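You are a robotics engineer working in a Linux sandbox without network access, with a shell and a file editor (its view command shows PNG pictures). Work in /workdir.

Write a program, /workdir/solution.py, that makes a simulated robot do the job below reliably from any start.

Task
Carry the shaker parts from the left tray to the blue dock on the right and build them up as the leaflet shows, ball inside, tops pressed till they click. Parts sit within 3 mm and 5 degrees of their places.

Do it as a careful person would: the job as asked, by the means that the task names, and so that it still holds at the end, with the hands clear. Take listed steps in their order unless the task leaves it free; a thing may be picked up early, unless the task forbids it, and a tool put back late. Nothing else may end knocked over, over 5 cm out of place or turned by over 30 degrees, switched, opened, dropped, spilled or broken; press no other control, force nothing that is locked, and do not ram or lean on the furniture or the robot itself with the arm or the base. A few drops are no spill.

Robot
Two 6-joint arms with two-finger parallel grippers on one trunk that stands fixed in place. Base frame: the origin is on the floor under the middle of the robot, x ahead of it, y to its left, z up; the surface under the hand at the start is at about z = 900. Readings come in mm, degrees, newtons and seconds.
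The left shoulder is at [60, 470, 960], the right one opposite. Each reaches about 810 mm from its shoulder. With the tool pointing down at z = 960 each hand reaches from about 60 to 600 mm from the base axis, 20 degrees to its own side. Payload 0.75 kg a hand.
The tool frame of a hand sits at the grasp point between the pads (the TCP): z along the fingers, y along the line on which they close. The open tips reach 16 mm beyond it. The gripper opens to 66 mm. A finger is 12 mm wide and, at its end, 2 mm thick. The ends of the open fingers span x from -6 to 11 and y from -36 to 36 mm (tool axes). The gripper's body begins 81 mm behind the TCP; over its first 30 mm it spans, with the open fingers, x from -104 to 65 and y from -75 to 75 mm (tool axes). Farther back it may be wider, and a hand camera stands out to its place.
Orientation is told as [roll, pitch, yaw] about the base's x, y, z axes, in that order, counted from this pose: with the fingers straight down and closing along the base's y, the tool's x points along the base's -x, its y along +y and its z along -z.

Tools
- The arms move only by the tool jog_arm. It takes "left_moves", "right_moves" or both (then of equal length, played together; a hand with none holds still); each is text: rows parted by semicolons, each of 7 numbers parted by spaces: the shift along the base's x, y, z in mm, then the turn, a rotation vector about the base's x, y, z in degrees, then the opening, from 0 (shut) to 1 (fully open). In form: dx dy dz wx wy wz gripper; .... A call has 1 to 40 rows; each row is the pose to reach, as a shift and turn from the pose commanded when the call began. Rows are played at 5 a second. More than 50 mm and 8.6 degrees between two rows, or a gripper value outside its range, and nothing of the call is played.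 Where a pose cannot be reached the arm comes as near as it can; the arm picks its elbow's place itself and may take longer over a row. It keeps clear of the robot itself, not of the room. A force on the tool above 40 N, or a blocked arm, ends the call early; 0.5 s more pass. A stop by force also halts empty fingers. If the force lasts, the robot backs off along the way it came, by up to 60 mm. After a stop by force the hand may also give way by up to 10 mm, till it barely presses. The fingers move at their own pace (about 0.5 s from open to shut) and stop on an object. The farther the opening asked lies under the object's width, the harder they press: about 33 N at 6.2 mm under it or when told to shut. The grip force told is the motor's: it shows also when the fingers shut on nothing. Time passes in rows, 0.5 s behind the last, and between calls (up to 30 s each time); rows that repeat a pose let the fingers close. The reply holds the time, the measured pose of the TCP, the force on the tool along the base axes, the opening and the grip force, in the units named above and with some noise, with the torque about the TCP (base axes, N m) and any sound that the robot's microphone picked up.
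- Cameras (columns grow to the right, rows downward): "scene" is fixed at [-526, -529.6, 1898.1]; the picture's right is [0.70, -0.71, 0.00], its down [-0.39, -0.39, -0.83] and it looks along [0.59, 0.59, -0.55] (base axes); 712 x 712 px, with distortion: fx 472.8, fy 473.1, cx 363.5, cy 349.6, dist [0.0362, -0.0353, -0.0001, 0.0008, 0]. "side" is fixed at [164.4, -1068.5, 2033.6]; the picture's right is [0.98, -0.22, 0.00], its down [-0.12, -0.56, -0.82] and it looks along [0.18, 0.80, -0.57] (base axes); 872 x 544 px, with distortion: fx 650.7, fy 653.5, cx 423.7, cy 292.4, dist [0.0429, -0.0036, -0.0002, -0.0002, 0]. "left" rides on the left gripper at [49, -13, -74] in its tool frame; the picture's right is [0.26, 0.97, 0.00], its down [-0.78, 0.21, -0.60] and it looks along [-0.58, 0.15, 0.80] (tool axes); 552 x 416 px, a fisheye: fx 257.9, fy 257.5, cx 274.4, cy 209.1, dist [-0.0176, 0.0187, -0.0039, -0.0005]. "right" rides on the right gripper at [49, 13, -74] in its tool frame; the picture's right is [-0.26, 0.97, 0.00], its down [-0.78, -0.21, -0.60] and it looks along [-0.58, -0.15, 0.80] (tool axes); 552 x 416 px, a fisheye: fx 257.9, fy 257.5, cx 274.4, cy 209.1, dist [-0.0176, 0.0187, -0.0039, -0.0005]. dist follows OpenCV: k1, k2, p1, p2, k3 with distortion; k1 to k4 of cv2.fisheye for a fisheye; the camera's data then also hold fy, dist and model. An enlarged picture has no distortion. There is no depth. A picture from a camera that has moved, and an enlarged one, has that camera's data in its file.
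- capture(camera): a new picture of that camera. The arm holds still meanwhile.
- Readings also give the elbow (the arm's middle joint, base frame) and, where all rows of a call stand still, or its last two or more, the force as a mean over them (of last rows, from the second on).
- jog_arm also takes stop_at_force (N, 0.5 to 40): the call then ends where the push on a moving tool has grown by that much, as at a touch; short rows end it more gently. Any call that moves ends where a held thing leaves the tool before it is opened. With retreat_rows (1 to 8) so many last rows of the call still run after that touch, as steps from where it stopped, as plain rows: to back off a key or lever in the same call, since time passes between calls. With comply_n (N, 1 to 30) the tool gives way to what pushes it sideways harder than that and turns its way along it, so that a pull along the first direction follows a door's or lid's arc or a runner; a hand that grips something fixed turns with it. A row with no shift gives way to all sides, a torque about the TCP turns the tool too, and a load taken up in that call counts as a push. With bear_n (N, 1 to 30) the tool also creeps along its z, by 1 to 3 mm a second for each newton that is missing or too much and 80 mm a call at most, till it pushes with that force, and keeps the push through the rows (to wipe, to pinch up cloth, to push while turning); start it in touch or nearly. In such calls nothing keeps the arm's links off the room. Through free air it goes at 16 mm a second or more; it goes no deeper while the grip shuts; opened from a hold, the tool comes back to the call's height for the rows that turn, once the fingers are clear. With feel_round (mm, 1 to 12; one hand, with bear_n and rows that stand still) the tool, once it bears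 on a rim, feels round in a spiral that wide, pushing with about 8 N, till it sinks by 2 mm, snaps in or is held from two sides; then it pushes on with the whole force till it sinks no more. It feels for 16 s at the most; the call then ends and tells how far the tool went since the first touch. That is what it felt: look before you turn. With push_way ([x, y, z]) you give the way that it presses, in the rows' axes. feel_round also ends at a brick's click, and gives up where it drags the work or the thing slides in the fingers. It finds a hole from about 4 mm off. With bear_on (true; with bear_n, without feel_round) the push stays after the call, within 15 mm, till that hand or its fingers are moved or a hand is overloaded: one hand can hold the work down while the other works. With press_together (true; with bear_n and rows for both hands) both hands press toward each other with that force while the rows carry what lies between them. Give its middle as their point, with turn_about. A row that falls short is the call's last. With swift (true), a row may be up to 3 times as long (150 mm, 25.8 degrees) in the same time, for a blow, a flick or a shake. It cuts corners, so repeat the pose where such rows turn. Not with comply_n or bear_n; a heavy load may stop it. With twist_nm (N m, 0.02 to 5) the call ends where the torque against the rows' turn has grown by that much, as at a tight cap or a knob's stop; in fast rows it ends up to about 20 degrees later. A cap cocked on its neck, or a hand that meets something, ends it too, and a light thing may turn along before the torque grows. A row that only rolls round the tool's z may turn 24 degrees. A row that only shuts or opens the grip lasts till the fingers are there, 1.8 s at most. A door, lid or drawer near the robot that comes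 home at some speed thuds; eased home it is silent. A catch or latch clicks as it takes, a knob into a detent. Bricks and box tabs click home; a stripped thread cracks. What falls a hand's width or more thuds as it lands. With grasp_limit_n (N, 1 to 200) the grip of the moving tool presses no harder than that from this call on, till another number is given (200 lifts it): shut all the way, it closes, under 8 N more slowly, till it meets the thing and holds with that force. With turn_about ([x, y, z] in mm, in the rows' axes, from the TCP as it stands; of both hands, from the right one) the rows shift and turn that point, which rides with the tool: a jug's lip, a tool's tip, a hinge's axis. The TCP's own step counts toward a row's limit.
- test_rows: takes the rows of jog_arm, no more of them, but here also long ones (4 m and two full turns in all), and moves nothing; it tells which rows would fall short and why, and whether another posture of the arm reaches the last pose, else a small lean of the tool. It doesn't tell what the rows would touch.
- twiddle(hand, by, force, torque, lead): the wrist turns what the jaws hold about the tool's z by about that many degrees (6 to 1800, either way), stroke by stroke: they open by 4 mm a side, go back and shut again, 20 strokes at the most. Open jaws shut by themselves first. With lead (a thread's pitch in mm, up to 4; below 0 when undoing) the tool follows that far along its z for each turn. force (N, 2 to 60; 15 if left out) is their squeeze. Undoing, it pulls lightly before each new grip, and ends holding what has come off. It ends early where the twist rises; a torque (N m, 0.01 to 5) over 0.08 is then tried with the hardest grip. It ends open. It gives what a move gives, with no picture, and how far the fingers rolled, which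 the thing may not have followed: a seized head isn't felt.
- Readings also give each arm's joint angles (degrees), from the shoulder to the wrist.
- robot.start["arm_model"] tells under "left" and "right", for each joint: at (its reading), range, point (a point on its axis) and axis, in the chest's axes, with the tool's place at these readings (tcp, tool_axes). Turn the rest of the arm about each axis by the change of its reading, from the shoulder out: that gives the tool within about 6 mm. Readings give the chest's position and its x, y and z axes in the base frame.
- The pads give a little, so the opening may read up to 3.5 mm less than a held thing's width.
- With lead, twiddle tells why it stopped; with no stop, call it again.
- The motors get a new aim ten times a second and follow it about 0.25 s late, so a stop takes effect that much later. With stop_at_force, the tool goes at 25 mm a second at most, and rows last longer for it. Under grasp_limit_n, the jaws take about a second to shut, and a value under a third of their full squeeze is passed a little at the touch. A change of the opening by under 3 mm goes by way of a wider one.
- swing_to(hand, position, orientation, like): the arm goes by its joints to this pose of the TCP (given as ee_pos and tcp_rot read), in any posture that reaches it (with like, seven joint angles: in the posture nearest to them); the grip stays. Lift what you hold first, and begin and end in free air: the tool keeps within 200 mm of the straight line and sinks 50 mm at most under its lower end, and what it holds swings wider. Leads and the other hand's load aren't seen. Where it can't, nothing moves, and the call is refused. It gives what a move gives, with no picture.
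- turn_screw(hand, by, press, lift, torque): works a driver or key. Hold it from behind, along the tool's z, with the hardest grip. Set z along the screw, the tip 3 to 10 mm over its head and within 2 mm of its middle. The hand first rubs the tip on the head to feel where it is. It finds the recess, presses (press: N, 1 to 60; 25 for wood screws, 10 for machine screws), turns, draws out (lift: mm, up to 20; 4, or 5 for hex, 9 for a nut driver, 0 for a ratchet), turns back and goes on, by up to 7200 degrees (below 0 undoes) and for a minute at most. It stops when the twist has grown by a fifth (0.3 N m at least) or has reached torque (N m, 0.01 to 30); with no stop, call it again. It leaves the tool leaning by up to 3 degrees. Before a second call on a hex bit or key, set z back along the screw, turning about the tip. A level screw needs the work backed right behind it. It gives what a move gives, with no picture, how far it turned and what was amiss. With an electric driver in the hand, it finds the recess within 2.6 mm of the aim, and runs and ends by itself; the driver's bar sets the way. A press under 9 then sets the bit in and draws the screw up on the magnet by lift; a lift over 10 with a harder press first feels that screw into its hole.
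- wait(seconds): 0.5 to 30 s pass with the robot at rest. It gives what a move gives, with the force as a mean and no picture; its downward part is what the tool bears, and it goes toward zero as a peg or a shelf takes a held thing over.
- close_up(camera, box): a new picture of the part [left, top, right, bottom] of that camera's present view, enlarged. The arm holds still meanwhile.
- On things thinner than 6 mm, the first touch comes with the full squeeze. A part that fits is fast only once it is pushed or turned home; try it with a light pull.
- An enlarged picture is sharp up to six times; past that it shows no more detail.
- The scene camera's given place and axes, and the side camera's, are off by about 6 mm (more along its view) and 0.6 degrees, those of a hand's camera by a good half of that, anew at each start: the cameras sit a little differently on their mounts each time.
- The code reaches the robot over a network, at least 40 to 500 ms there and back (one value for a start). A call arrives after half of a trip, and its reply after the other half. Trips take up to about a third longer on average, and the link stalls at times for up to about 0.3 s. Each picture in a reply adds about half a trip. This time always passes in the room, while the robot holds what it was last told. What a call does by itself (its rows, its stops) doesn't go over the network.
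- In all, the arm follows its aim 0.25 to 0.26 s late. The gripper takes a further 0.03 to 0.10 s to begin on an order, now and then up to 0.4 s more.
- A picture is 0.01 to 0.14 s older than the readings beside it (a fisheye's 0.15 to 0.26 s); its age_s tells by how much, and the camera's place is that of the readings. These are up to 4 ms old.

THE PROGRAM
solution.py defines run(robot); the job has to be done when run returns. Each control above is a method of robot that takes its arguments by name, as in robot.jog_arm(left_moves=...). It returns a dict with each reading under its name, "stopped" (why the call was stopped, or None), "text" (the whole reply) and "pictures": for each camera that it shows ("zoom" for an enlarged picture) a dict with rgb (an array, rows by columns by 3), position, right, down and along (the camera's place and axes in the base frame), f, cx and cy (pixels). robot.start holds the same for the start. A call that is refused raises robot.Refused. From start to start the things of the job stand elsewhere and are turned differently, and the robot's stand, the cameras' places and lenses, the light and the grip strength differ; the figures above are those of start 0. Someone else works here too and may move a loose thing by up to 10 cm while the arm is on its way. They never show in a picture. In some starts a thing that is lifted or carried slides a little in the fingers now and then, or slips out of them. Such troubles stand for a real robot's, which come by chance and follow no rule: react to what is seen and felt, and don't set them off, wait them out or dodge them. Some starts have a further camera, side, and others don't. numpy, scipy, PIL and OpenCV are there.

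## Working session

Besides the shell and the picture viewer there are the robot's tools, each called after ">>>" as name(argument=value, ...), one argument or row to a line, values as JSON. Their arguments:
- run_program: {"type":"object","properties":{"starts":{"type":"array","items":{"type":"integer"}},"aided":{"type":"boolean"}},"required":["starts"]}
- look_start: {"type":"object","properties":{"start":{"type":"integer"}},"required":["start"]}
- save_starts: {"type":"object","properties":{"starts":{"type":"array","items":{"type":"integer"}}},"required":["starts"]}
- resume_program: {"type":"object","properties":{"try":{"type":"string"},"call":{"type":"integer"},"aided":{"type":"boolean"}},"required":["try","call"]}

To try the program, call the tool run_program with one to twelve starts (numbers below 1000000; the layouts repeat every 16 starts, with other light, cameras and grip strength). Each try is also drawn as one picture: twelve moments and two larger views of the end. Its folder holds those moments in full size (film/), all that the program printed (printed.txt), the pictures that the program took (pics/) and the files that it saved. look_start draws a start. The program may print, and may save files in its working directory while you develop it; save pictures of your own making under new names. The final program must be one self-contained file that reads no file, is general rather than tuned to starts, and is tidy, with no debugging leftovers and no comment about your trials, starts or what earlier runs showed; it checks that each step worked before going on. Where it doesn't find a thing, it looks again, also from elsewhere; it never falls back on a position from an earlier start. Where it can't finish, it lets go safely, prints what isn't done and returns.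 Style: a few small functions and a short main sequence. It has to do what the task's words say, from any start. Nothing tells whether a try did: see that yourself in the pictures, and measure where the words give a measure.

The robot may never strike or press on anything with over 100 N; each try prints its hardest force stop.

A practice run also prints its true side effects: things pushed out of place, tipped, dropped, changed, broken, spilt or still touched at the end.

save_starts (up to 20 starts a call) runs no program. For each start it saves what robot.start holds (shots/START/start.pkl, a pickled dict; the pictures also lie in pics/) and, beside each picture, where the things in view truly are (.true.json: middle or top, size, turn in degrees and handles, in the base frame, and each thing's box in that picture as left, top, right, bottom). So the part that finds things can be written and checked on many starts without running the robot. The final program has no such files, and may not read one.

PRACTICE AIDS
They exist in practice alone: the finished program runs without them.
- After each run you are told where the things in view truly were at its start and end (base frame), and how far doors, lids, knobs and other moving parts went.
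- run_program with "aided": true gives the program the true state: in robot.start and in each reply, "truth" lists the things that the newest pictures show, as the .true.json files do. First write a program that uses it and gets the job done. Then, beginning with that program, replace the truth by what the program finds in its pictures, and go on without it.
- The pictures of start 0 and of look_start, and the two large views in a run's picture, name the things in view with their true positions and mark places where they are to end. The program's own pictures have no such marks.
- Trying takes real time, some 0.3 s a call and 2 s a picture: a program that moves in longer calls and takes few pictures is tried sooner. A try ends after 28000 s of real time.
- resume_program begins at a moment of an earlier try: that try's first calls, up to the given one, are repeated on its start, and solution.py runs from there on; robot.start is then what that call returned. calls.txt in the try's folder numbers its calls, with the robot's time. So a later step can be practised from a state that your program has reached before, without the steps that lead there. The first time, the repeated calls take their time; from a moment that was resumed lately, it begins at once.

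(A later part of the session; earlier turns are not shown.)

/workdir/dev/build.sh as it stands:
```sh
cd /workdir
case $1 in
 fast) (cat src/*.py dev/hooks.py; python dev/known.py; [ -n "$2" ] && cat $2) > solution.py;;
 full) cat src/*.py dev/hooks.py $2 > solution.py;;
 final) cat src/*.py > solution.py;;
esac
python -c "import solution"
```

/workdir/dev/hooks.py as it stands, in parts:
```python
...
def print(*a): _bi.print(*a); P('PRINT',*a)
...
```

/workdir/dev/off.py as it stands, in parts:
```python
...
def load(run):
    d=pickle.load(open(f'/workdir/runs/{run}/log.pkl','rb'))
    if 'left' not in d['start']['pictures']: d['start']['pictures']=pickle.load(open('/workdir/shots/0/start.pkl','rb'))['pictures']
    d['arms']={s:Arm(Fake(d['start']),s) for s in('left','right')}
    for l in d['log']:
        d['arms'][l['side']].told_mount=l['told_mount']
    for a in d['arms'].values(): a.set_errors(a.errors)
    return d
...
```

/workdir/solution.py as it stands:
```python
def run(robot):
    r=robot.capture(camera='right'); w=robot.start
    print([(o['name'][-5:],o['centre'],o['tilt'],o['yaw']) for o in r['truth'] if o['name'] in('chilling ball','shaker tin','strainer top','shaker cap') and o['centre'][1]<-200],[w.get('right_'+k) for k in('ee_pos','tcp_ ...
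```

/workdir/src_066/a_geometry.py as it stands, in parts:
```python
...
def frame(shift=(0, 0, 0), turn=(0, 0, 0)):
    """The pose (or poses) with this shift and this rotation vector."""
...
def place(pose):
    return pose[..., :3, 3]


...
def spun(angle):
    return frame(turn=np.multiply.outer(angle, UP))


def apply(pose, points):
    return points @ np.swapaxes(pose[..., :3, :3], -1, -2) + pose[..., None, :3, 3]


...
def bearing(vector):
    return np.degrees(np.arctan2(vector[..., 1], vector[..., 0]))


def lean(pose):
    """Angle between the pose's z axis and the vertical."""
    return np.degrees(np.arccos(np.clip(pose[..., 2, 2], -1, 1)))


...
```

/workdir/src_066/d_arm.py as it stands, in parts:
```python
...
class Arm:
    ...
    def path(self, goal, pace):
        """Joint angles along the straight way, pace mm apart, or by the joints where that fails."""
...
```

View /workdir/v/a.png

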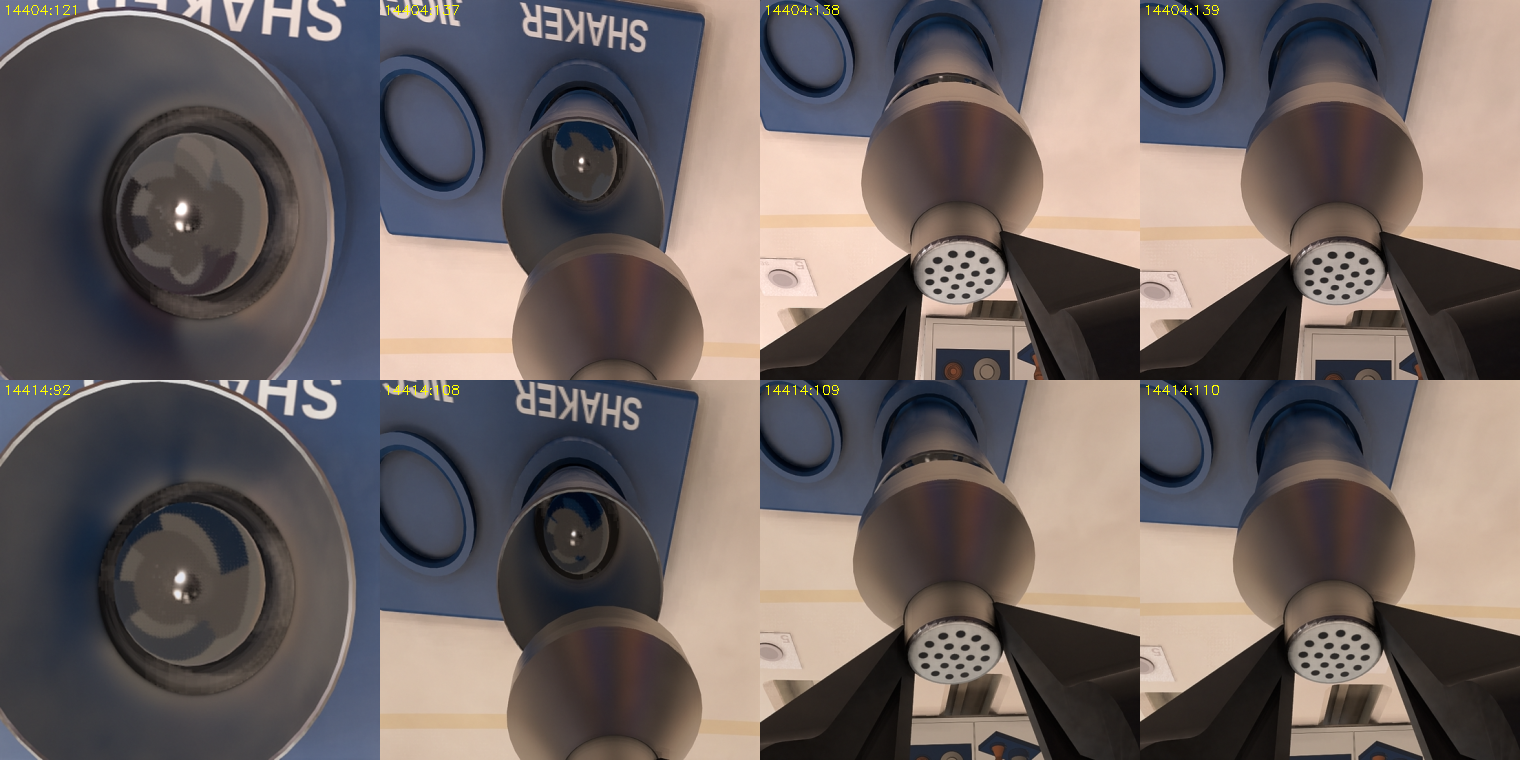

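```bash
cd /workdir && grep -l "TRIAL" runs/*/out.txt; f=$(grep -l "TRIAL" runs/*/out.txt | head -1); grep -a "TRIAL\|STEP\|SIDE" $f | cut -c1-190 | sed 's/\.0//g' | head -110
```

```text
runs/028_start323/out.txt
runs/028_start332/out.txt
[295] TRIAL (0, 0)
[304] STEP [-07  0.11 10.87] 2.4 ([369, -439, 936], 1, 99) ([371, -438, 969], 0, 150) ([371, -437, 1050], 1, -170)
[306] STEP [ 0.52  0.12 10.16] 1.8 ([369, -439, 936], 1, 99) ([371, -438, 969], 0, 150) ([371, -437, 1049], 1, -170)
[308] STEP [0.32 0.14 8.57] 2 ([369, -439, 936], 1, 99) ([371, -438, 969], 0, 150) ([371, -437, 1047], 1, -170)
[310] STEP [ 0.3  -0.87  6.86] 2.7 ([369, -439, 936], 1, 99) ([371, -438, 969], 0, 150) ([371, -438, 1046], 1, -170)
[312] STEP [-0.1  -0.86  4.66] 2.5 ([369, -439, 936], 1, 99) ([371, -438, 969], 0, 150) ([371, -438, 1044], 1, -170)
[314] STEP [-0.29 -0.55  3.47] 2.1 ([369, -439, 936], 1, 99) ([371, -438, 969], 0, 150) ([370, -438, 1042], 1, -170)
[316] STEP [-0.38 -0.24  1.98] 2 ([369, -439, 936], 1, 99) ([371, -438, 969], 0, 150) ([370, -437, 1041], 1, -170)
[325] TRIAL (1, 0)
[332] STEP [-0.1  -06  9.11] 2.2 ([369, -439, 936], 1, 99) ([371, -438, 969], 0, 150) ([372, -438, 1048], 1, -160)
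[334] STEP [ 0.21 -04  8.53] 5.3 ([369, -439, 936], 1, 99) ([371, -438, 969], 0, 150) ([372, -438, 1047], 1, -160)
[336] STEP [0.91 0.29 7.83] 7.2 ([369, -439, 936], 1, 99) ([371, -438, 969], 0, 150) ([372, -437, 1047], 1, -160)
[338] STEP [0.8  0.28 7.21] 7.3 ([368, -439, 936], 3, 99) ([370, -438, 969], 1, 150) ([372, -437, 1046], 2, -160)
[340] STEP [-1.    0.36  3.12] 2.7 ([370, -438, 936], 3, 99) ([370, -438, 969], 1, 150) ([370, -438, 1042], 3, -160)
[342] STEP [-0.51  0.28  2.71] 3.6 ([366, -439, 936], 10, 99) ([370, -438, 969], 1, 150) ([370, -438, 1042], 3, -160)
[344] STEP [0.29 0.3  2.41] 3.8 ([366, -439, 936], 9, 99) ([371, -438, 969], 0, 150) ([371, -438, 1041], 2, -160)
[353] TRIAL (-1, 0)
[363] STEP [ 0.51 -0.22 10.83] 2.3 ([366, -439, 936], 9, 99) ([371, -438, 969], 0, 150) ([371, -438, 1049], 1, -159)
[365] STEP [-01  08  89] 2.1 ([366, -439, 936], 9, 99) ([371, -438, 969], 0, 150) ([370, -437, 1047], 1, -159)
[367] STEP [0.6  01 7.82] 3.1 ([366, -439, 936], 9, 99) ([371, -438, 969], 0, 150) ([371, -437, 1046], 1, -160)
[369] STEP [0.39 0.13 5.32] 1.7 ([366, -439, 936], 9, 99) ([371, -438, 969], 0, 150) ([371, -437, 1044], 1, -160)
[371] STEP [ 07 -07  3.8 ] 2 ([366, -439, 936], 9, 99) ([371, -438, 969], 0, 150) ([370, -437, 1042], 1, -160)
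[373] STEP [-04 -0.16  2.  ] 2.3 ([366, -439, 936], 9, 99) ([371, -438, 969], 0, 150) ([370, -437, 1041], 1, -160)
[382] TRIAL (0, 1)
[390] STEP [-0.47  0.73  9.76] 3.2 ([367, -439, 936], 8, 99) ([371, -438, 969], 0, 150) ([370, -436, 1048], 1, -169)
[392] STEP [-0.28  0.15  8.87] 2.3 ([367, -439, 936], 8, 99) ([371, -438, 969], 0, 150) ([371, -436, 1047], 1, -169)
[394] STEP [ 0.   -0.44  86] 3.7 ([367, -439, 936], 8, 99) ([371, -438, 969], 0, 150) ([371, -437, 1047], 1, -169)
[396] STEP [-0.4  -0.54  6.16] 2.7 ([367, -439, 936], 8, 99) ([371, -438, 969], 0, 150) ([371, -437, 1045], 1, -169)
[398] STEP [-0.1  -0.52  5.96] 2.7 ([367, -439, 936], 8, 99) ([371, -438, 969], 0, 150) ([371, -437, 1045], 1, -169)
[400] STEP [-0.41 -0.71  3.86] 2.7 ([367, -439, 936], 7, 99) ([371, -438, 969], 0, 150) ([371, -437, 1042], 1, -169)
[402] STEP [-0.31 -0.7   3.76] 2.2 ([367, -439, 936], 7, 99) ([371, -438, 969], 0, 150) ([371, -437, 1042], 1, -169)
[404] STEP [0.23 0.16 22] 3.9 ([369, -437, 936], 8, 100) ([371, -437, 969], 1, 150) ([372, -437, 1041], 1, -169)
[413] TRIAL (0, -1)
[420] STEP [ 03  0.65 10.46] 3.2 ([373, -435, 936], 19, 106) ([371, -438, 969], 0, 150) ([371, -438, 1049], 0, -159)
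[422] STEP [ 0.11 -0.24  8.16] 2.5 ([373, -435, 936], 19, 106) ([371, -438, 969], 0, 150) ([370, -439, 1047], 0, -160)
[424] STEP [ 0.41 -02  7.66] 3.2 ([373, -435, 936], 19, 106) ([371, -438, 969], 0, 150) ([371, -438, 1046], 0, -160)
[426] STEP [ 0.21 -0.21  68] 2.5 ([373, -436, 936], 19, 106) ([371, -438, 969], 0, 150) ([371, -439, 1045], 0, -160)
[428] STEP [-0.19 -0.31  3.89] 1.9 ([373, -436, 936], 18, 106) ([371, -438, 969], 0, 150) ([370, -439, 1042], 0, -160)
[430] STEP [-0.18  0.31  2.7 ] 2.2 ([373, -436, 936], 18, 106) ([371, -438, 969], 0, 150) ([370, -438, 1041], 0, -160)
[432] STEP [-0.18  0.42  1.5 ] 2.4 ([373, -436, 936], 18, 106) ([371, -438, 969], 0, 150) ([370, -438, 1040], 0, -160)
[441] TRIAL (2, 0)
[448] STEP [-0.31 -07 10.7 ] 3.1 ([373, -436, 936], 18, 106) ([371, -438, 969], 0, 150) ([373, -438, 1049], 1, -170)
[450] STEP [ 0.28 -0.13  8.79] 1.4 ([373, -436, 936], 18, 106) ([371, -438, 969], 0, 150) ([373, -438, 1048], 1, -170)
[452] STEP [ 0.58 -0.23  8.49] 5.9 ([373, -436, 936], 18, 106) ([371, -438, 969], 0, 150) ([373, -438, 1047], 1, -169)
[454] STEP [ 16 -0.31  8.18] 8.3 ([373, -436, 936], 18, 106) ([371, -438, 969], 0, 150) ([374, -438, 1047], 0, -169)
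[456] STEP [ 1.46 -07  7.6 ] 12 ([373, -436, 936], 18, 106) ([370, -438, 969], 1, 150) ([374, -438, 1046], 2, -169)
[467] TRIAL (-2, 0)
[476] STEP [-0.3   0.19  8.9 ] 1.9 ([375, -439, 936], 23, 103) ([371, -438, 969], 0, 150) ([369, -437, 1048], 1, -169)
[478] STEP [-0.4   0.29  8.3 ] 2.7 ([375, -439, 936], 23, 103) ([371, -438, 969], 0, 150) ([369, -437, 1047], 1, -169)
[480] STEP [0.28 0.13 7.9 ] 5.1 ([375, -439, 936], 23, 103) ([371, -438, 969], 1, 150) ([369, -438, 1047], 1, -169)
[482] STEP [ 0.78 -0.15  7.61] 4.8 ([376, -439, 936], 23, 103) ([372, -438, 969], 1, 150) ([370, -438, 1046], 1, -169)
[484] STEP [ 0.28 -0.62  7.44] 6.8 ([376, -439, 936], 23, 103) ([371, -439, 969], 1, 150) ([370, -438, 1046], 1, -169)
[486] STEP [ 0.19 -0.6   7.25] 8.5 ([376, -439, 936], 23, 103) ([371, -439, 969], 1, 150) ([370, -438, 1046], 2, -169)
[488] STEP [-1.91 -0.54  2.94] 1.7 ([366, -438, 936], 13, 94) ([369, -438, 969], 1, 150) ([367, -438, 1042], 1, -169)
[490] STEP [-1.12 -0.31  2.63] 1.6 ([366, -438, 936], 11, 92) ([370, -438, 969], 1, 150) ([368, -438, 1042], 1, -169)
[492] STEP [01 0.18 1.6 ] 5.5 ([366, -438, 936], 11, 92) ([371, -438, 969], 0, 150) ([370, -438, 1040], 2, -169)
[502] TRIAL (0, 2)
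[511] STEP [-0.12  0.14  9.98] 2.7 ([366, -438, 936], 11, 92) ([371, -438, 969], 0, 150) ([371, -436, 1049], 1, -179)
[513] STEP [-0.23 -05  99] 3.1 ([366, -438, 936], 11, 92) ([371, -438, 969], 0, 150) ([371, -436, 1048], 1, -179)
[515] STEP [-0.24 -05  8.87] 4.2 ([366, -438, 936], 11, 92) ([371, -438, 969], 0, 150) ([371, -436, 1048], 1, -179)
[517] STEP [-0.34 -0.13  8.77] 6.4 ([366, -438, 936], 11, 92) ([371, -438, 969], 0, 150) ([371, -436, 1048], 1, -179)
[519] STEP [ 05 -0.11  8.57] 6.7 ([366, -438, 936], 11, 92) ([371, -438, 969], 0, 150) ([371, -435, 1047], 1, -178)
[521] STEP [0.74 02 87] 8.8 ([366, -438, 936], 11, 92) ([371, -438, 969], 0, 150) ([372, -435, 1047], 0, -178)
[523] STEP [ 0.74 -0.34  7.89] 9.6 ([366, -438, 936], 11, 93) ([371, -438, 969], 0, 150) ([372, -436, 1047], 0, -178)
[535] TRIAL (0, -2)
[543] STEP [-0.11  07 10.82] 2 ([371, -437, 936], 14, 86) ([371, -438, 969], 0, 150) ([371, -440, 1050], 1, -179)
[545] STEP [ 0.28  0.2  10.62] 2.4 ([371, -437, 936], 14, 86) ([371, -438, 969], 0, 150) ([371, -439, 1049], 1, -179)
[547] STEP [-01  0.32  8.83] 4.4 ([371, -437, 936], 14, 86) ([371, -438, 969], 0, 150) ([371, -439, 1047], 1, -179)
[549] STEP [-02  0.32  8.82] 5.6 ([371, -437, 936], 14, 86) ([371, -438, 969], 0, 150) ([371, -439, 1048], 1, -179)
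[551] STEP [08 0.46 8.62] 6.3 ([371, -437, 936], 14, 86) ([371, -438, 969], 0, 150) ([371, -439, 1047], 1, -179)
[553] STEP [0.38 0.49 8.14] 7.8 ([371, -437, 936], 14, 86) ([371, -438, 969], 0, 150) ([371, -439, 1047], 0, -179)
[555] STEP [0.37 0.22 7.64] 8.8 ([371, -437, 936], 14, 86) ([370, -438, 969], 1, 150) ([371, -439, 1046], 1, -179)
[557] STEP [0.37 0.35 7.45] 10.3 ([370, -435, 936], 17, 85) ([370, -437, 969], 1, 150) ([371, -439, 1046], 1, -179)
[569] TRIAL (0, 0)
[576] STEP [-02  0.15 10.65] 2.3 ([371, -437, 936], 14, 85) ([371, -438, 969], 0, 149) ([370, -438, 1050], 0, -138)
[578] STEP [07 0.26 9.35] 1.2 ([371, -437, 936], 14, 85) ([371, -438, 969], 0, 149) ([370, -438, 1048], 0, -138)
[580] STEP [-0.35  08  75] 2.6 ([371, -437, 936], 14, 85) ([371, -438, 969], 0, 149) ([370, -438, 1046], 0, -138)
[582] STEP [-0.35  08  6.66] 3.3 ([371, -437, 936], 14, 85) ([371, -438, 969], 0, 149) ([370, -438, 1046], 0, -138)
[584] STEP [04 0.41 5.25] 2.5 ([371, -437, 936], 14, 85) ([371, -438, 969], 0, 149) ([370, -438, 1044], 0, -138)
[586] STEP [0.14 0.32 4.17] 3 ([371, -437, 936], 14, 85) ([371, -438, 969], 0, 149) ([370, -438, 1043], 0, -138)
[588] STEP [-0.21 -0.16  1.93] 2.6 ([371, -437, 936], 14, 85) ([370, -438, 969], 0, 149) ([370, -438, 1041], 0, -138)
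[591] SIDE [ 0.49 -0.12  15] 0.9 ([371, -437, 936], 14, 85) ([371, -438, 969], 0, 149) ([371, -438, 1040], 0, -139)
[594] SIDE [ 0.49 -0.12  0.95] -0.8 ([371, -437, 936], 14, 85) ([371, -438, 969], 0, 149) ([371, -438, 1040], 0, -139)
[597] SIDE [ 0.3  -0.24  1.27] -2.2 ([371, -437, 936], 14, 85) ([371, -438, 969], 0, 149) ([371, -438, 1041], 0, -139)
[600] SIDE [ 18 -0.11  2.42] -2.4 ([371, -437, 936], 14, 85) ([371, -438, 969], 0, 149) ([372, -438, 1042], 0, -138)
[603] SIDE [3.42 0.75 45] -0.4 ([375, -436, 936], 28, 88) ([372, -438, 969], 2, 149) ([374, -437, 1043], 1, -139)
[606] SIDE [ 4.21 -02  4.24] 1.8 ([375, -436, 937], 29, 89) ([372, -438, 969], 2, 149) ([375, -438, 1043], 1, -139)
[609] SIDE [ 3.72 -0.44  3.69] -0.8 ([375, -436, 937], 28, 89) ([372, -438, 969], 2, 150) ([375, -438, 1043], 1, -139)
[612] SIDE [3.81 0.27 3.15] 0.1 ([375, -438, 937], 27, 98) ([372, -438, 969], 2, 150) ([374, -438, 1042], 1, -139)
[615] SIDE [ 2.29 -0.27  1.94] -0.5 ([375, -438, 936], 26, 98) ([371, -438, 969], 1, 150) ([373, -438, 1041], 0, -139)
[618] SIDE [ 1.78 -0.18  1.63] 0.7 ([375, -438, 936], 26, 98) ([371, -438, 969], 1, 150) ([372, -438, 1041], 0, -139)
[621] SIDE [1.89 01 1.45] -0.5 ([375, -438, 936], 25, 98) ([371, -438, 969], 1, 150) ([372, -438, 1041], 0, -139)
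[624] SIDE [0.48 0.16 1.22] -1.1 ([375, -438, 936], 25, 98) ([370, -438, 969], 0, 150) ([370, -438, 1040], 0, -138)
[627] SIDE [-01  0.44  1.62] -3.9 ([375, -438, 936], 25, 97) ([370, -438, 969], 0, 150) ([370, -437, 1041], 0, -138)
[630] SIDE [-0.11  0.34  1.82] -3.5 ([375, -438, 936], 25, 97) ([370, -438, 969], 0, 150) ([370, -437, 1041], 0, -138)
[633] SIDE [-0.32 -0.18  2.21] -4.2 ([375, -438, 936], 24, 97) ([370, -438, 969], 0, 150) ([370, -438, 1041], 1, -138)
[636] SIDE [-0.63 -09  2.49] -4.4 ([374, -438, 936], 24, 97) ([370, -438, 969], 0, 150) ([369, -438, 1042], 1, -138)
[639] SIDE [-1.62 -0.14  3.58] -3.2 ([366, -436, 936], 20, 89) ([369, -438, 969], 1, 150) ([368, -438, 1043], 1, -138)
[642] SIDE [-1.61 -0.14  3.79] -1.5 ([366, -436, 936], 20, 89) ([369, -438, 969], 1, 150) ([368, -438, 1043], 1, -138)
[645] SIDE [-1.61 -0.14  3.79] -0.2 ([366, -436, 936], 20, 89) ([369, -438, 969], 1, 150) ([368, -438, 1043], 1, -138)
[648] SIDE [-2.92  01  2.89] -0.5 ([365, -437, 937], 17, 84) ([368, -438, 969], 2, 150) ([367, -438, 1042], 1, -138)
[651] SIDE [-32  0.11  2.89] 0.3 ([365, -438, 937], 16, 82) ([368, -438, 969], 2, 150) ([366, -438, 1042], 1, -138)
[654] SIDE [-3.11  0.1   2.9 ] -0.8 ([364, -438, 937], 16, 82) ([368, -438, 969], 2, 150) ([366, -438, 1042], 1, -138)
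[657] SIDE [-3.11 -0.2   2.9 ] 0.5 ([364, -438, 937], 16, 82) ([368, -438, 969], 2, 150) ([366, -438, 1042], 1, -138)
[660] SIDE [-2.91 -0.29  3.  ] -0.2 ([364, -438, 936], 16, 82) ([368, -438, 969], 2, 150) ([367, -438, 1042], 1, -138)
[663] SIDE [-2.43 -0.26  3.47] 0.4 ([364, -438, 936], 15, 82) ([368, -438, 969], 1, 150) ([367, -438, 1042], 1, -138)
[666] SIDE [-0.82 -0.12  3.98] 0 ([365, -438, 936], 14, 83) ([369, -438, 969], 0, 150) ([369, -438, 1043], 1, -138)
[669] SIDE [0.75 0.93 3.98] 2.3 ([365, -437, 936], 14, 83) ([370, -438, 969], 1, 150) ([371, -437, 1043], 0, -138)
[672] SIDE [12 04 3.75] 2.1 ([366, -438, 936], 14, 84) ([370, -438, 969], 0, 150) ([371, -438, 1043], 0, -138)
[675] SIDE [-0.11 -07  1.82] 1.3 ([366, -438, 936], 14, 84) ([370, -438, 969], 0, 150) ([370, -438, 1041], 0, -138)
```

```bash
cd /workdir && cat dev/expstep.py dev/steps.py dev/landrep.py dev/known.py | cut -c1-260; ls runs/*/log.pkl | awk -F/ '{print $2}' | awk -F_ '{print $1}' | uniq -c | tr '\n' ';' | tr -s ' '
```

```text
# ======== development: the truth after each step near the shaker
_play2=Arm.play
def _pl2(self,*a,**k):
    _play2(self,*a,**k); st=_stack()
    if self.side=='right' and self.load not in(TIN,JIGGER) and ('put_on' in st or 'tamp' in st) and 'travel' not in st and 'settle' not in st and self.pose[2,3]>1040:
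        t={o['name']:o for o in self.robot.close_up(camera='right',box=[176,28,376,308])['truth']}
        if 'chilling ball' in t and t['chilling ball']['centre'][1]<-200:
            OUT.setdefault('steps',[]).append((CALLS[0],st[:5],self.load and self.load.name,apply(self.pose,TIP)[0],self.push,{n:(*t[n]['centre'],t[n]['tilt'],t[n]['yaw']) for n in TN.values() if n in t}))
Arm.play=_pl2
del STEPS[JIGGER]
import pickle,sys,numpy as np
for run in sys.argv[1:]:
    d=pickle.load(open(f'runs/{run}/log.pkl','rb')); print('==',run); last=None; prev=None
    for c,st,load,tip,F,t in d['steps']:
        o=np.array(t['shaker tin'][:2]).round(-1) if last is None else o
        b=t['chilling ball']
        f=lambda n:'%d,%d,%d t%d y%d'%(*(t[n][:2]-o),*t[n][2:]) if n in t and t[n][1]<-200 else ''
        if b!=last: print(c,st[1][:5] if st[0]=='nudge' else st[0][:5],(load or '-')[:3],'d%.1f,%.1f,%.1f'%tuple(tip-(tip if prev is None else prev)),'F%.0f'%F,'B',f('chilling ball'),'T',f('shaker tin'),'S',f('strainer top'),'C',f('shaker cap'))
        last=b; prev=tip
import re,sys
for r in sys.argv[1:]:
    print('==',r); cur=''; last=None
    for x in open(f'runs/{r}/out.txt'):
        if 'bring_over/landings tin' in x or 'check_hold/bring_over strainer' in x or 'ball' in x and ('seen_at_goal/' in x or 'bring_over' in x):
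            if cur: print(cur); cur=''
            m=re.search(r'(tin|strainer|ball) (\d\.\d\d).* at (\[.*?\]) lean (\S+) (.*)',x); print(m[1][0],m[2],re.sub(' +',' ',m[3]),m[4],m[5].replace('.0','').replace(' ',''),end=' ')
        if 'TRIAL' in x: print(x.split('TRIAL')[1].strip())
        if 'STEP' in x or 'SIDE' in x:
            v=[float(a) for a in re.findall(r'-?\d+\.?\d*',x)][1:]
            k=(v[4],v[5],v[7],v[8],v[12])
            ch=last is None or abs(k[2]-last[2])>1 or k[:2]!=last[:2] or k[4]!=last[4]
            if 'STEP' in x: cur+=f" {v[3]:.1f}"+(f"!{v[4-1+0+0]:.0f}" if 0 else '')
            b=v[5:10]; t=v[10:15]; k=(b[0],b[1],b[3],t[3]); ch=last is None or abs(k[2]-last[2])>1 or k[:2]!=last[:2] or k[3]!=last[3]
            if ch or 'SIDE' in x: cur+=f"({v[0]:.1f},{v[1]:.1f},{v[2]:.1f}"+(f" B{b[0]:.0f},{b[1]:.0f} t{b[3]:.0f} T{t[3]:.0f}" if ch else '')+")"; last=k+(0,) if ch else last
    print(cur)
import pickle,glob,os,numpy as np
K=pickle.load(open('/workdir/dev/KNOWN.pkl','rb')) if os.path.exists('/workdir/dev/KNOWN.pkl') else {}
for s,x in pickle.load(open('/workdir/dev/CAL.pkl','rb')).items():
    c=pickle.load(open(f'/workdir/shots/{s}/start.pkl','rb'))['pictures']['scene']; K.setdefault(round(float(np.sum(c['position']))+c['f'],1),x)
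for f in glob.glob('/workdir/runs/*/log.pkl'):
    if not os.path.exists(f+'.seen'):
        d=pickle.load(open(f,'rb')); open(f+'.seen','w')
        if 'key' in d: K[d['key']]=d['x']
pickle.dump(K,open('/workdir/dev/KNOWN.pkl','wb'))
print('KNOWN='+repr({k:np.round(v,4).tolist() for k,v in K.items()}))
 3 004; 2 006; 2 007; 2 008; 1 009; 6 010; 2 011; 5 012; 2 013; 1 014; 1 015; 4 016; 1 017; 4 018; 6 019; 6 020; 3 021; 3 022; 4 023; 8 024; 8 025; 1 026; 7 027; 4 028; 1 029; 2 030; 10 031; 3 032; 12 033; 10 040; 12 041; 2 042; 4 044; 6 048; 6 050; 4 051;
```

```bash
cd /workdir && bash dev/build.sh final && cat > dev/nud.py <<'E'
import sys,pickle,glob,numpy as np
sys.path[:0]=['/workdir']
from solution import *
np.set_printoptions(precision=2,suppress=True,linewidth=220)
k=0
for f in sorted(glob.glob('runs/050*/log.pkl')+glob.glob('runs/048*/log.pkl')):
    d=pickle.load(open(f,'rb')); pl=[p for p in d['plays'] if p['side']=='right']
    seq=[]
    for a,b in zip(pl,pl[1:]):
        if b['stack'][:3]==['nudge','land','put_on'] and 24<b['width']<29 and b['pose'][2,3]>1050: seq.append((a,b))
    if k<4:
        print(f,'tilt',180-lean(seq[0][0]['pose']))
        end=seq[-1][1]['pose']; hold=inv(end)@frame(apply(end,PAD)[0]-44.5*UP)
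        R=spun(-bearing(place(end)-[60,-470,0]))[:3,:3]
        for a,b in seq: print(R@(place(b['pose']@hold)-place(end@hold)),'cmd',b['aim']-a['aim'],'did',b['q']-a['q'],'lag',b['q']-b['aim'])
    k+=1
E
python dev/nud.py
```

```text
runs/048_start7201/log.pkl tilt 15.909998671817362
[-1.02  0.98 15.86] cmd [ 0.02 -0.03  0.33 -0.   -0.44  0.01] did [ 0.11 -0.03  0.25 -0.01 -0.32  0.01] lag [-0.13  2.39 -0.37 -0.11  0.5  -0.02]
[-0.89  1.25 14.86] cmd [-0.04 -0.03  0.33 -0.   -0.39  0.01] did [ 0.04  0.01  0.18 -0.01 -0.19  0.04] lag [-0.05  2.42 -0.51 -0.12  0.71  0.01]
[-0.1   1.22 13.02] cmd [-0.05 -0.03  0.32 -0.   -0.37  0.01] did [-0.07 -0.05  0.46  0.12 -0.61 -0.1 ] lag [-0.07  2.4  -0.38 -0.    0.47 -0.1 ]
[-0.43  1.21 12.13] cmd [-0.05 -0.03  0.32 -0.   -0.28  0.01] did [-0.    0.01  0.14  0.01 -0.05 -0.  ] lag [-0.03  2.44 -0.56  0.01  0.71 -0.11]
[-0.93  1.17  9.76] cmd [-0.05 -0.03  0.32 -0.   -0.32  0.01] did [ 0.06 -0.05  0.5  -0.12 -0.35  0.08] lag [ 0.08  2.41 -0.38 -0.11  0.68 -0.03]
[-0.11  1.09  8.09] cmd [-0.05 -0.02  0.32 -0.   -0.38  0.01] did [-0.12 -0.22  0.67  0.2  -0.86 -0.09] lag [ 0.01  2.22 -0.03  0.09  0.19 -0.13]
[0.17 1.12 7.97] cmd [-0.03 -0.02  0.31 -0.   -0.31  0.  ] did [-0.06 -0.03  0.09  0.12 -0.15 -0.09] lag [-0.02  2.21 -0.25  0.21  0.35 -0.22]
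[0.13 1.03 5.97] cmd [-0.03 -0.02  0.31 -0.   -0.29  0.  ] did [-0.01 -0.03  0.42  0.01 -0.39 -0.02] lag [-0.01  2.2  -0.14  0.22  0.25 -0.25]
[0.1  0.98 5.46] cmd [-0.02 -0.02  0.31 -0.   -0.29  0.  ] did [-0.01 -0.1   0.24 -0.   -0.24 -0.01] lag [ 0.01  2.11 -0.21  0.22  0.3  -0.27]
[0.29 0.94 5.55] cmd [-0.02 -0.02  0.31 -0.   -0.31  0.  ] did [-0.   -0.05  0.06 -0.   -0.12 -0.01] lag [ 0.03  2.08 -0.45  0.22  0.49 -0.28]
[0.16 0.89 3.65] cmd [-0.02 -0.02  0.31 -0.   -0.3   0.  ] did [-0.01 -0.05  0.42  0.   -0.38 -0.02] lag [ 0.03  2.06 -0.34  0.22  0.41 -0.3 ]
[ 0.05 -0.13  2.1 ] cmd [-0.01 -0.02  0.31 -0.   -0.32  0.  ] did [ 0.05 -0.04  0.35 -0.35 -0.31  0.52] lag [ 0.1   2.03 -0.3  -0.13  0.42  0.21]
[-0.  -0.   0.5] cmd [ 0.04 -0.01  0.3  -0.   -0.33  0.01] did [ 0.02 -0.02  0.33 -0.01 -0.31  0.02] lag [ 0.08  2.02 -0.26 -0.13  0.44  0.22]
[0. 0. 0.] cmd [ 0.03 -0.01  0.3  -0.   -0.34  0.01] did [-0.  -0.   0.1  0.  -0.1 -0. ] lag [ 0.05  2.03 -0.47 -0.13  0.68  0.22]
runs/048_start7210/log.pkl tilt 10.903320079012047
[-1.56  0.02 17.17] cmd [ 0.03 -0.03  0.32  0.   -0.38 -0.  ] did [-0.02 -0.09  0.45  0.1  -0.36 -0.01] lag [-0.19  2.01 -0.54  0.43  0.94 -0.31]
[-1.37 -0.08 17.26] cmd [ 0.01 -0.03  0.32  0.   -0.41 -0.  ] did [-0.02 -0.05  0.05  0.01 -0.11 -0.01] lag [-0.22  1.99 -0.81  0.44  1.24 -0.32]
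[-0.07 -0.13 14.76] cmd [ 0.02 -0.03  0.32  0.   -0.4  -0.  ] did [-0.03 -0.23  0.83  0.03 -1.1   0.03] lag [-0.27  1.79 -0.3   0.47  0.55 -0.29]
[ 0.04 -0.14 13.36] cmd [ 0.03 -0.02  0.32  0.   -0.28 -0.  ] did [-0.01 -0.01  0.27  0.02 -0.27 -0.1 ] lag [-0.31  1.81 -0.35  0.49  0.55 -0.39]
[ 0.34 -0.25 12.36] cmd [ 0.03 -0.02  0.32  0.   -0.27 -0.  ] did [-0.02 -0.05  0.26  0.01 -0.32 -0.01] lag [-0.36  1.78 -0.4   0.5   0.5  -0.39]
[ 0.19  0.16 12.17] cmd [ 0.04 -0.02  0.31  0.   -0.24 -0.  ] did [ 0.03 -0.04  0.09  0.05 -0.06 -0.27] lag [-0.36  1.76 -0.62  0.55  0.68 -0.65]
[-0.01  0.18 12.07] cmd [ 0.01 -0.02  0.31  0.   -0.26 -0.  ] did [ 0.   -0.04  0.07 -0.   -0.03  0.  ] lag [-0.37  1.74 -0.87  0.55  0.91 -0.64]
[-0.3   0.37 10.2 ] cmd [ 0.01 -0.02  0.31  0.   -0.29 -0.  ] did [-0.03  0.1   0.21  0.09 -0.11 -0.04] lag [-0.4   1.86 -0.97  0.64  1.1  -0.68]
[-1.11  0.23  7.8 ] cmd [-0.   -0.02  0.31  0.   -0.3  -0.  ] did [-0.02 -0.1   0.57 -0.01 -0.37 -0.  ] lag [-0.42  1.78 -0.7   0.63  1.03 -0.67]
[-0.79  0.32  7.4 ] cmd [ 0.01 -0.02  0.31  0.   -0.41 -0.  ] did [-0.   -0.03  0.13  0.03 -0.2  -0.09] lag [-0.42  1.76 -0.88  0.66  1.23 -0.76]
[-0.29  0.41  6.1 ] cmd [ 0.   -0.02  0.31  0.   -0.37 -0.  ] did [ 0.   -0.17  0.5   0.02 -0.63  0.03] lag [-0.43  1.6  -0.68  0.68  0.98 -0.73]
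[-0.19  0.41  5.9 ] cmd [-0.   -0.01  0.31  0.   -0.34 -0.  ] did [-0.   -0.07  0.14  0.01 -0.17  0.  ] lag [-0.43  1.55 -0.85  0.68  1.15 -0.72]
[-0.39  0.43  3.82] cmd [-0.   -0.01  0.3   0.   -0.34 -0.  ] did [-0.06 -0.05  0.46  0.09 -0.4   0.05] lag [-0.48  1.51 -0.69  0.77  1.09 -0.67]
[0.7  0.05 1.9 ] cmd [ 0.   -0.01  0.3   0.   -0.37 -0.01] did [-0.01  0.02  0.37 -0.07 -0.6  -0.07] lag [-0.49  1.54 -0.62  0.7   0.87 -0.73]
[0. 0. 0.] cmd [ 0.02 -0.01  0.3   0.   -0.24 -0.  ] did [-0.   -0.06  0.43 -0.01 -0.26  0.01] lag [-0.52  1.49 -0.49  0.69  0.84 -0.72]
runs/048_start8088/log.pkl tilt 10.518882911223585
[-0.44 -0.87 15.5 ] cmd [ 0.07 -0.02  0.31 -0.   -0.26  0.01] did [-0.01 -0.09  0.37  0.   -0.29  0.  ] lag [-0.15  1.78 -0.03  0.02  0.19 -0.15]
[-0.49  0.34 14.7 ] cmd [ 0.08 -0.02  0.31 -0.   -0.31  0.01] did [ 0.23 -0.01  0.16 -0.04 -0.14  0.23] lag [-0.    1.79 -0.17 -0.02  0.35  0.08]
[-0.69  0.64 12.7 ] cmd [-0.03 -0.02  0.31 -0.   -0.31  0.01] did [ 0.06 -0.06  0.44 -0.01 -0.38  0.08] lag [ 0.08  1.75 -0.03 -0.03  0.28  0.14]
[-0.41  0.55 12.5 ] cmd [-0.05 -0.02  0.3  -0.   -0.34  0.01] did [-0.01 -0.03  0.08 -0.01 -0.15 -0.  ] lag [ 0.12  1.74 -0.26 -0.04  0.47  0.13]
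[-0.23  0.47 10.5 ] cmd [-0.04 -0.02  0.3  -0.   -0.31  0.01] did [-0.02  0.01  0.37  0.   -0.38  0.  ] lag [ 0.15  1.77 -0.19 -0.04  0.41  0.13]
[0.07 0.16 9.7 ] cmd [-0.04 -0.01  0.3  -0.   -0.29  0.01] did [-0.05 -0.04  0.2  -0.   -0.27 -0.04] lag [ 0.14  1.74 -0.29 -0.05  0.43  0.08]
[-0.45  0.46  7.7 ] cmd [-0.01 -0.01  0.3  -0.   -0.26  0.01] did [ 0.04 -0.03  0.4   0.02 -0.27 -0.05] lag [ 0.19  1.73 -0.19 -0.02  0.41  0.02]
[-0.17  0.37  7.2 ] cmd [-0.04 -0.01  0.3  -0.   -0.32  0.01] did [-0.01 -0.03  0.14 -0.01 -0.21  0.  ] lag [ 0.21  1.7  -0.34 -0.03  0.52  0.01]
[-0.2   0.28  6.1 ] cmd [-0.03 -0.01  0.3  -0.   -0.29  0.01] did [-0.02 -0.01  0.23  0.   -0.21 -0.01] lag [ 0.23  1.7  -0.42 -0.03  0.61 -0.  ]
[-0.07  0.33  4.7 ] cmd [-0.02 -0.01  0.3  -0.   -0.3   0.01] did [ 0.01  0.02  0.25 -0.   -0.27  0.02] lag [ 0.26  1.73 -0.46 -0.03  0.64  0.01]
[0.12 0.28 3.  ] cmd [-0.03 -0.01  0.3  -0.   -0.28  0.01] did [-0.   -0.06  0.39 -0.01 -0.44  0.02] lag [ 0.28  1.68 -0.37 -0.05  0.48  0.02]
[-0.11  0.26  1.4 ] cmd [-0.02 -0.01  0.29 -0.   -0.27  0.01] did [-0.   -0.05  0.35 -0.   -0.31  0.01] lag [ 0.3   1.64 -0.31 -0.05  0.44  0.03]
[0. 0. 0.] cmd [-0.02 -0.01  0.29 -0.   -0.3   0.01] did [-0.05  0.01  0.25  0.01 -0.27 -0.04] lag [ 0.27  1.66 -0.34 -0.04  0.47 -0.02]
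runs/048_start9608/log.pkl tilt 10.587483452332918
[-0.08  0.1  18.  ] cmd [-0.03 -0.02  0.31 -0.   -0.26  0.01] did [ 0.13  0.02  0.25 -0.11 -0.16  0.15] lag [-0.18  0.45 -0.36  0.04  0.28 -0.19]
[-0.91  0.14 15.3 ] cmd [-0.06 -0.02  0.31 -0.   -0.29  0.01] did [-0.02  0.06  0.42  0.04 -0.18 -0.01] lag [-0.14  0.53 -0.24  0.08  0.38 -0.2 ]
[-0.66 -0.04 14.3 ] cmd [-0.06 -0.02  0.31 -0.   -0.36  0.01] did [-0.02 -0.05  0.25 -0.01 -0.3  -0.01] lag [-0.1   0.5  -0.29  0.07  0.44 -0.22]
[-0.1   0.26 12.8 ] cmd [-0.05 -0.02  0.3  -0.   -0.34  0.01] did [ 0.04  0.09  0.2   0.01 -0.29 -0.04] lag [-0.01  0.6  -0.4   0.08  0.5  -0.28]
[-0.09  0.29 11.6 ] cmd [-0.07 -0.02  0.3  -0.   -0.26  0.01] did [ 0.02 -0.09  0.34 -0.02 -0.34  0.03] lag [ 0.08  0.53 -0.37  0.06  0.42 -0.25]
[-0.36  0.15  8.7 ] cmd [-0.08 -0.01  0.3  -0.   -0.27  0.01] did [-0.03  0.01  0.54  0.02 -0.44 -0.01] lag [ 0.12  0.55 -0.14  0.08  0.25 -0.28]
[-0.15 -1.01  7.39] cmd [-0.06 -0.01  0.3  -0.   -0.3   0.01] did [-0.02  0.06  0.19 -0.25 -0.21  0.32] lag [ 0.16  0.62 -0.24 -0.17  0.34  0.04]
[-0.86 -0.94  5.29] cmd [ 0.02 -0.01  0.3  -0.   -0.27  0.01] did [ 0.09 -0.05  0.44 -0.1  -0.28  0.12] lag [ 0.23  0.58 -0.09 -0.27  0.33  0.14]
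[-0.58 -1.06  4.19] cmd [ 0.   -0.01  0.3  -0.   -0.35  0.01] did [-0.02  0.05  0.16  0.   -0.21 -0.01] lag [ 0.2   0.63 -0.23 -0.27  0.47  0.12]
[-0.92 -0.84  2.49] cmd [ 0.01 -0.01  0.29 -0.   -0.31  0.01] did [ 0.03  0.01  0.3   0.01 -0.21  0.04] lag [ 0.22  0.65 -0.22 -0.26  0.57  0.15]
[0.17 0.15 1.4 ] cmd [-0.   -0.01  0.29 -0.   -0.35  0.01] did [-0.04  0.01  0.22  0.26 -0.46  0.04] lag [ 0.19  0.67 -0.3   0.    0.45  0.18]
[0. 0. 0.] cmd [-0.06 -0.01  0.29 -0.   -0.22  0.01] did [-0.03 -0.04  0.3   0.   -0.27 -0.01] lag [ 0.22  0.64 -0.28  0.    0.4   0.16]
```

View /workdir/runs/066_start14415/film.png

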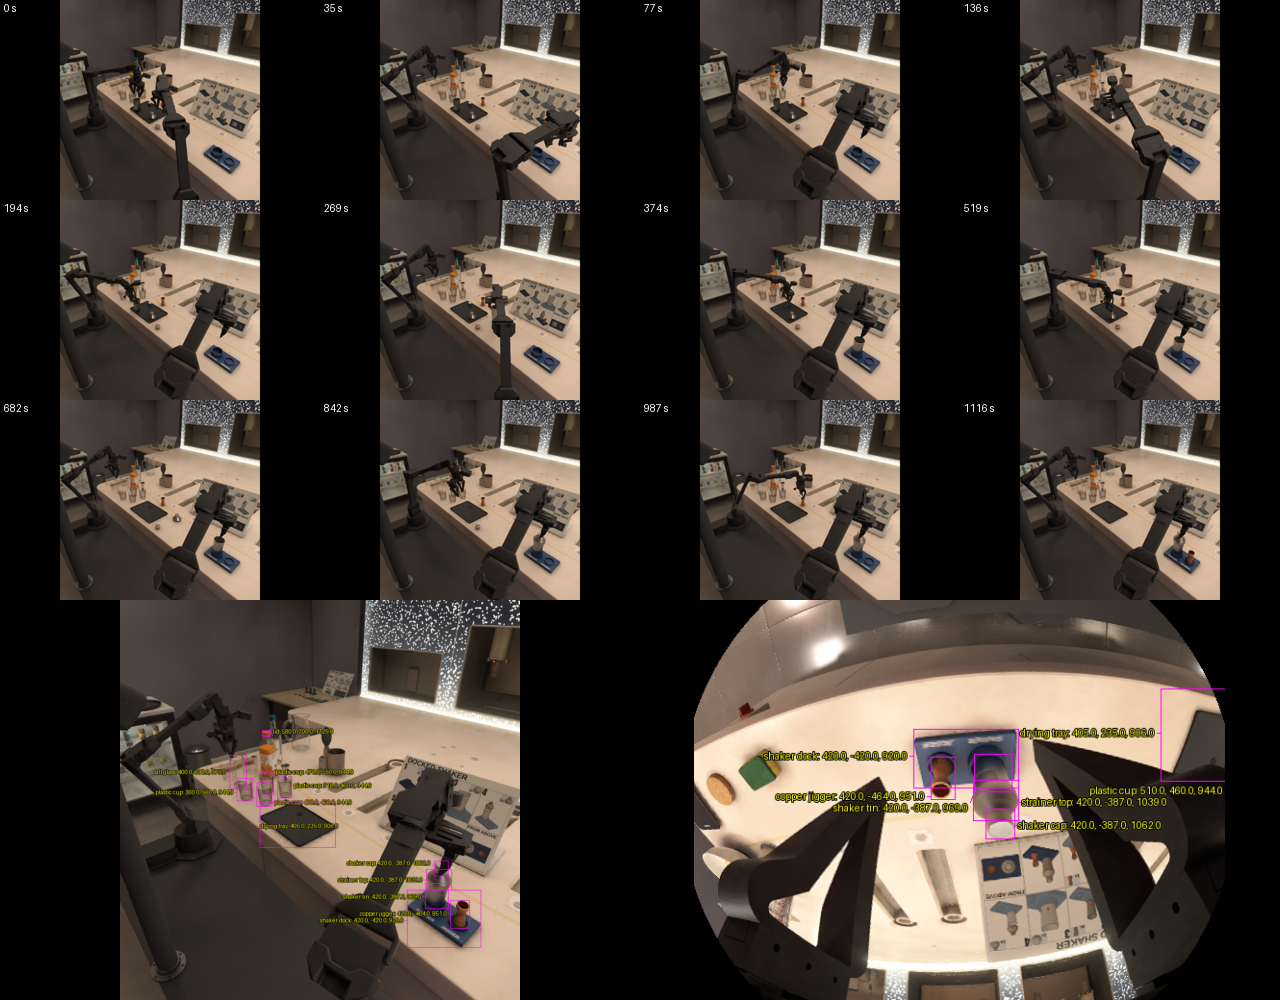

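```bash
cd /workdir && cmp solution.py solution_066.py && echo same
```

```text
same
```

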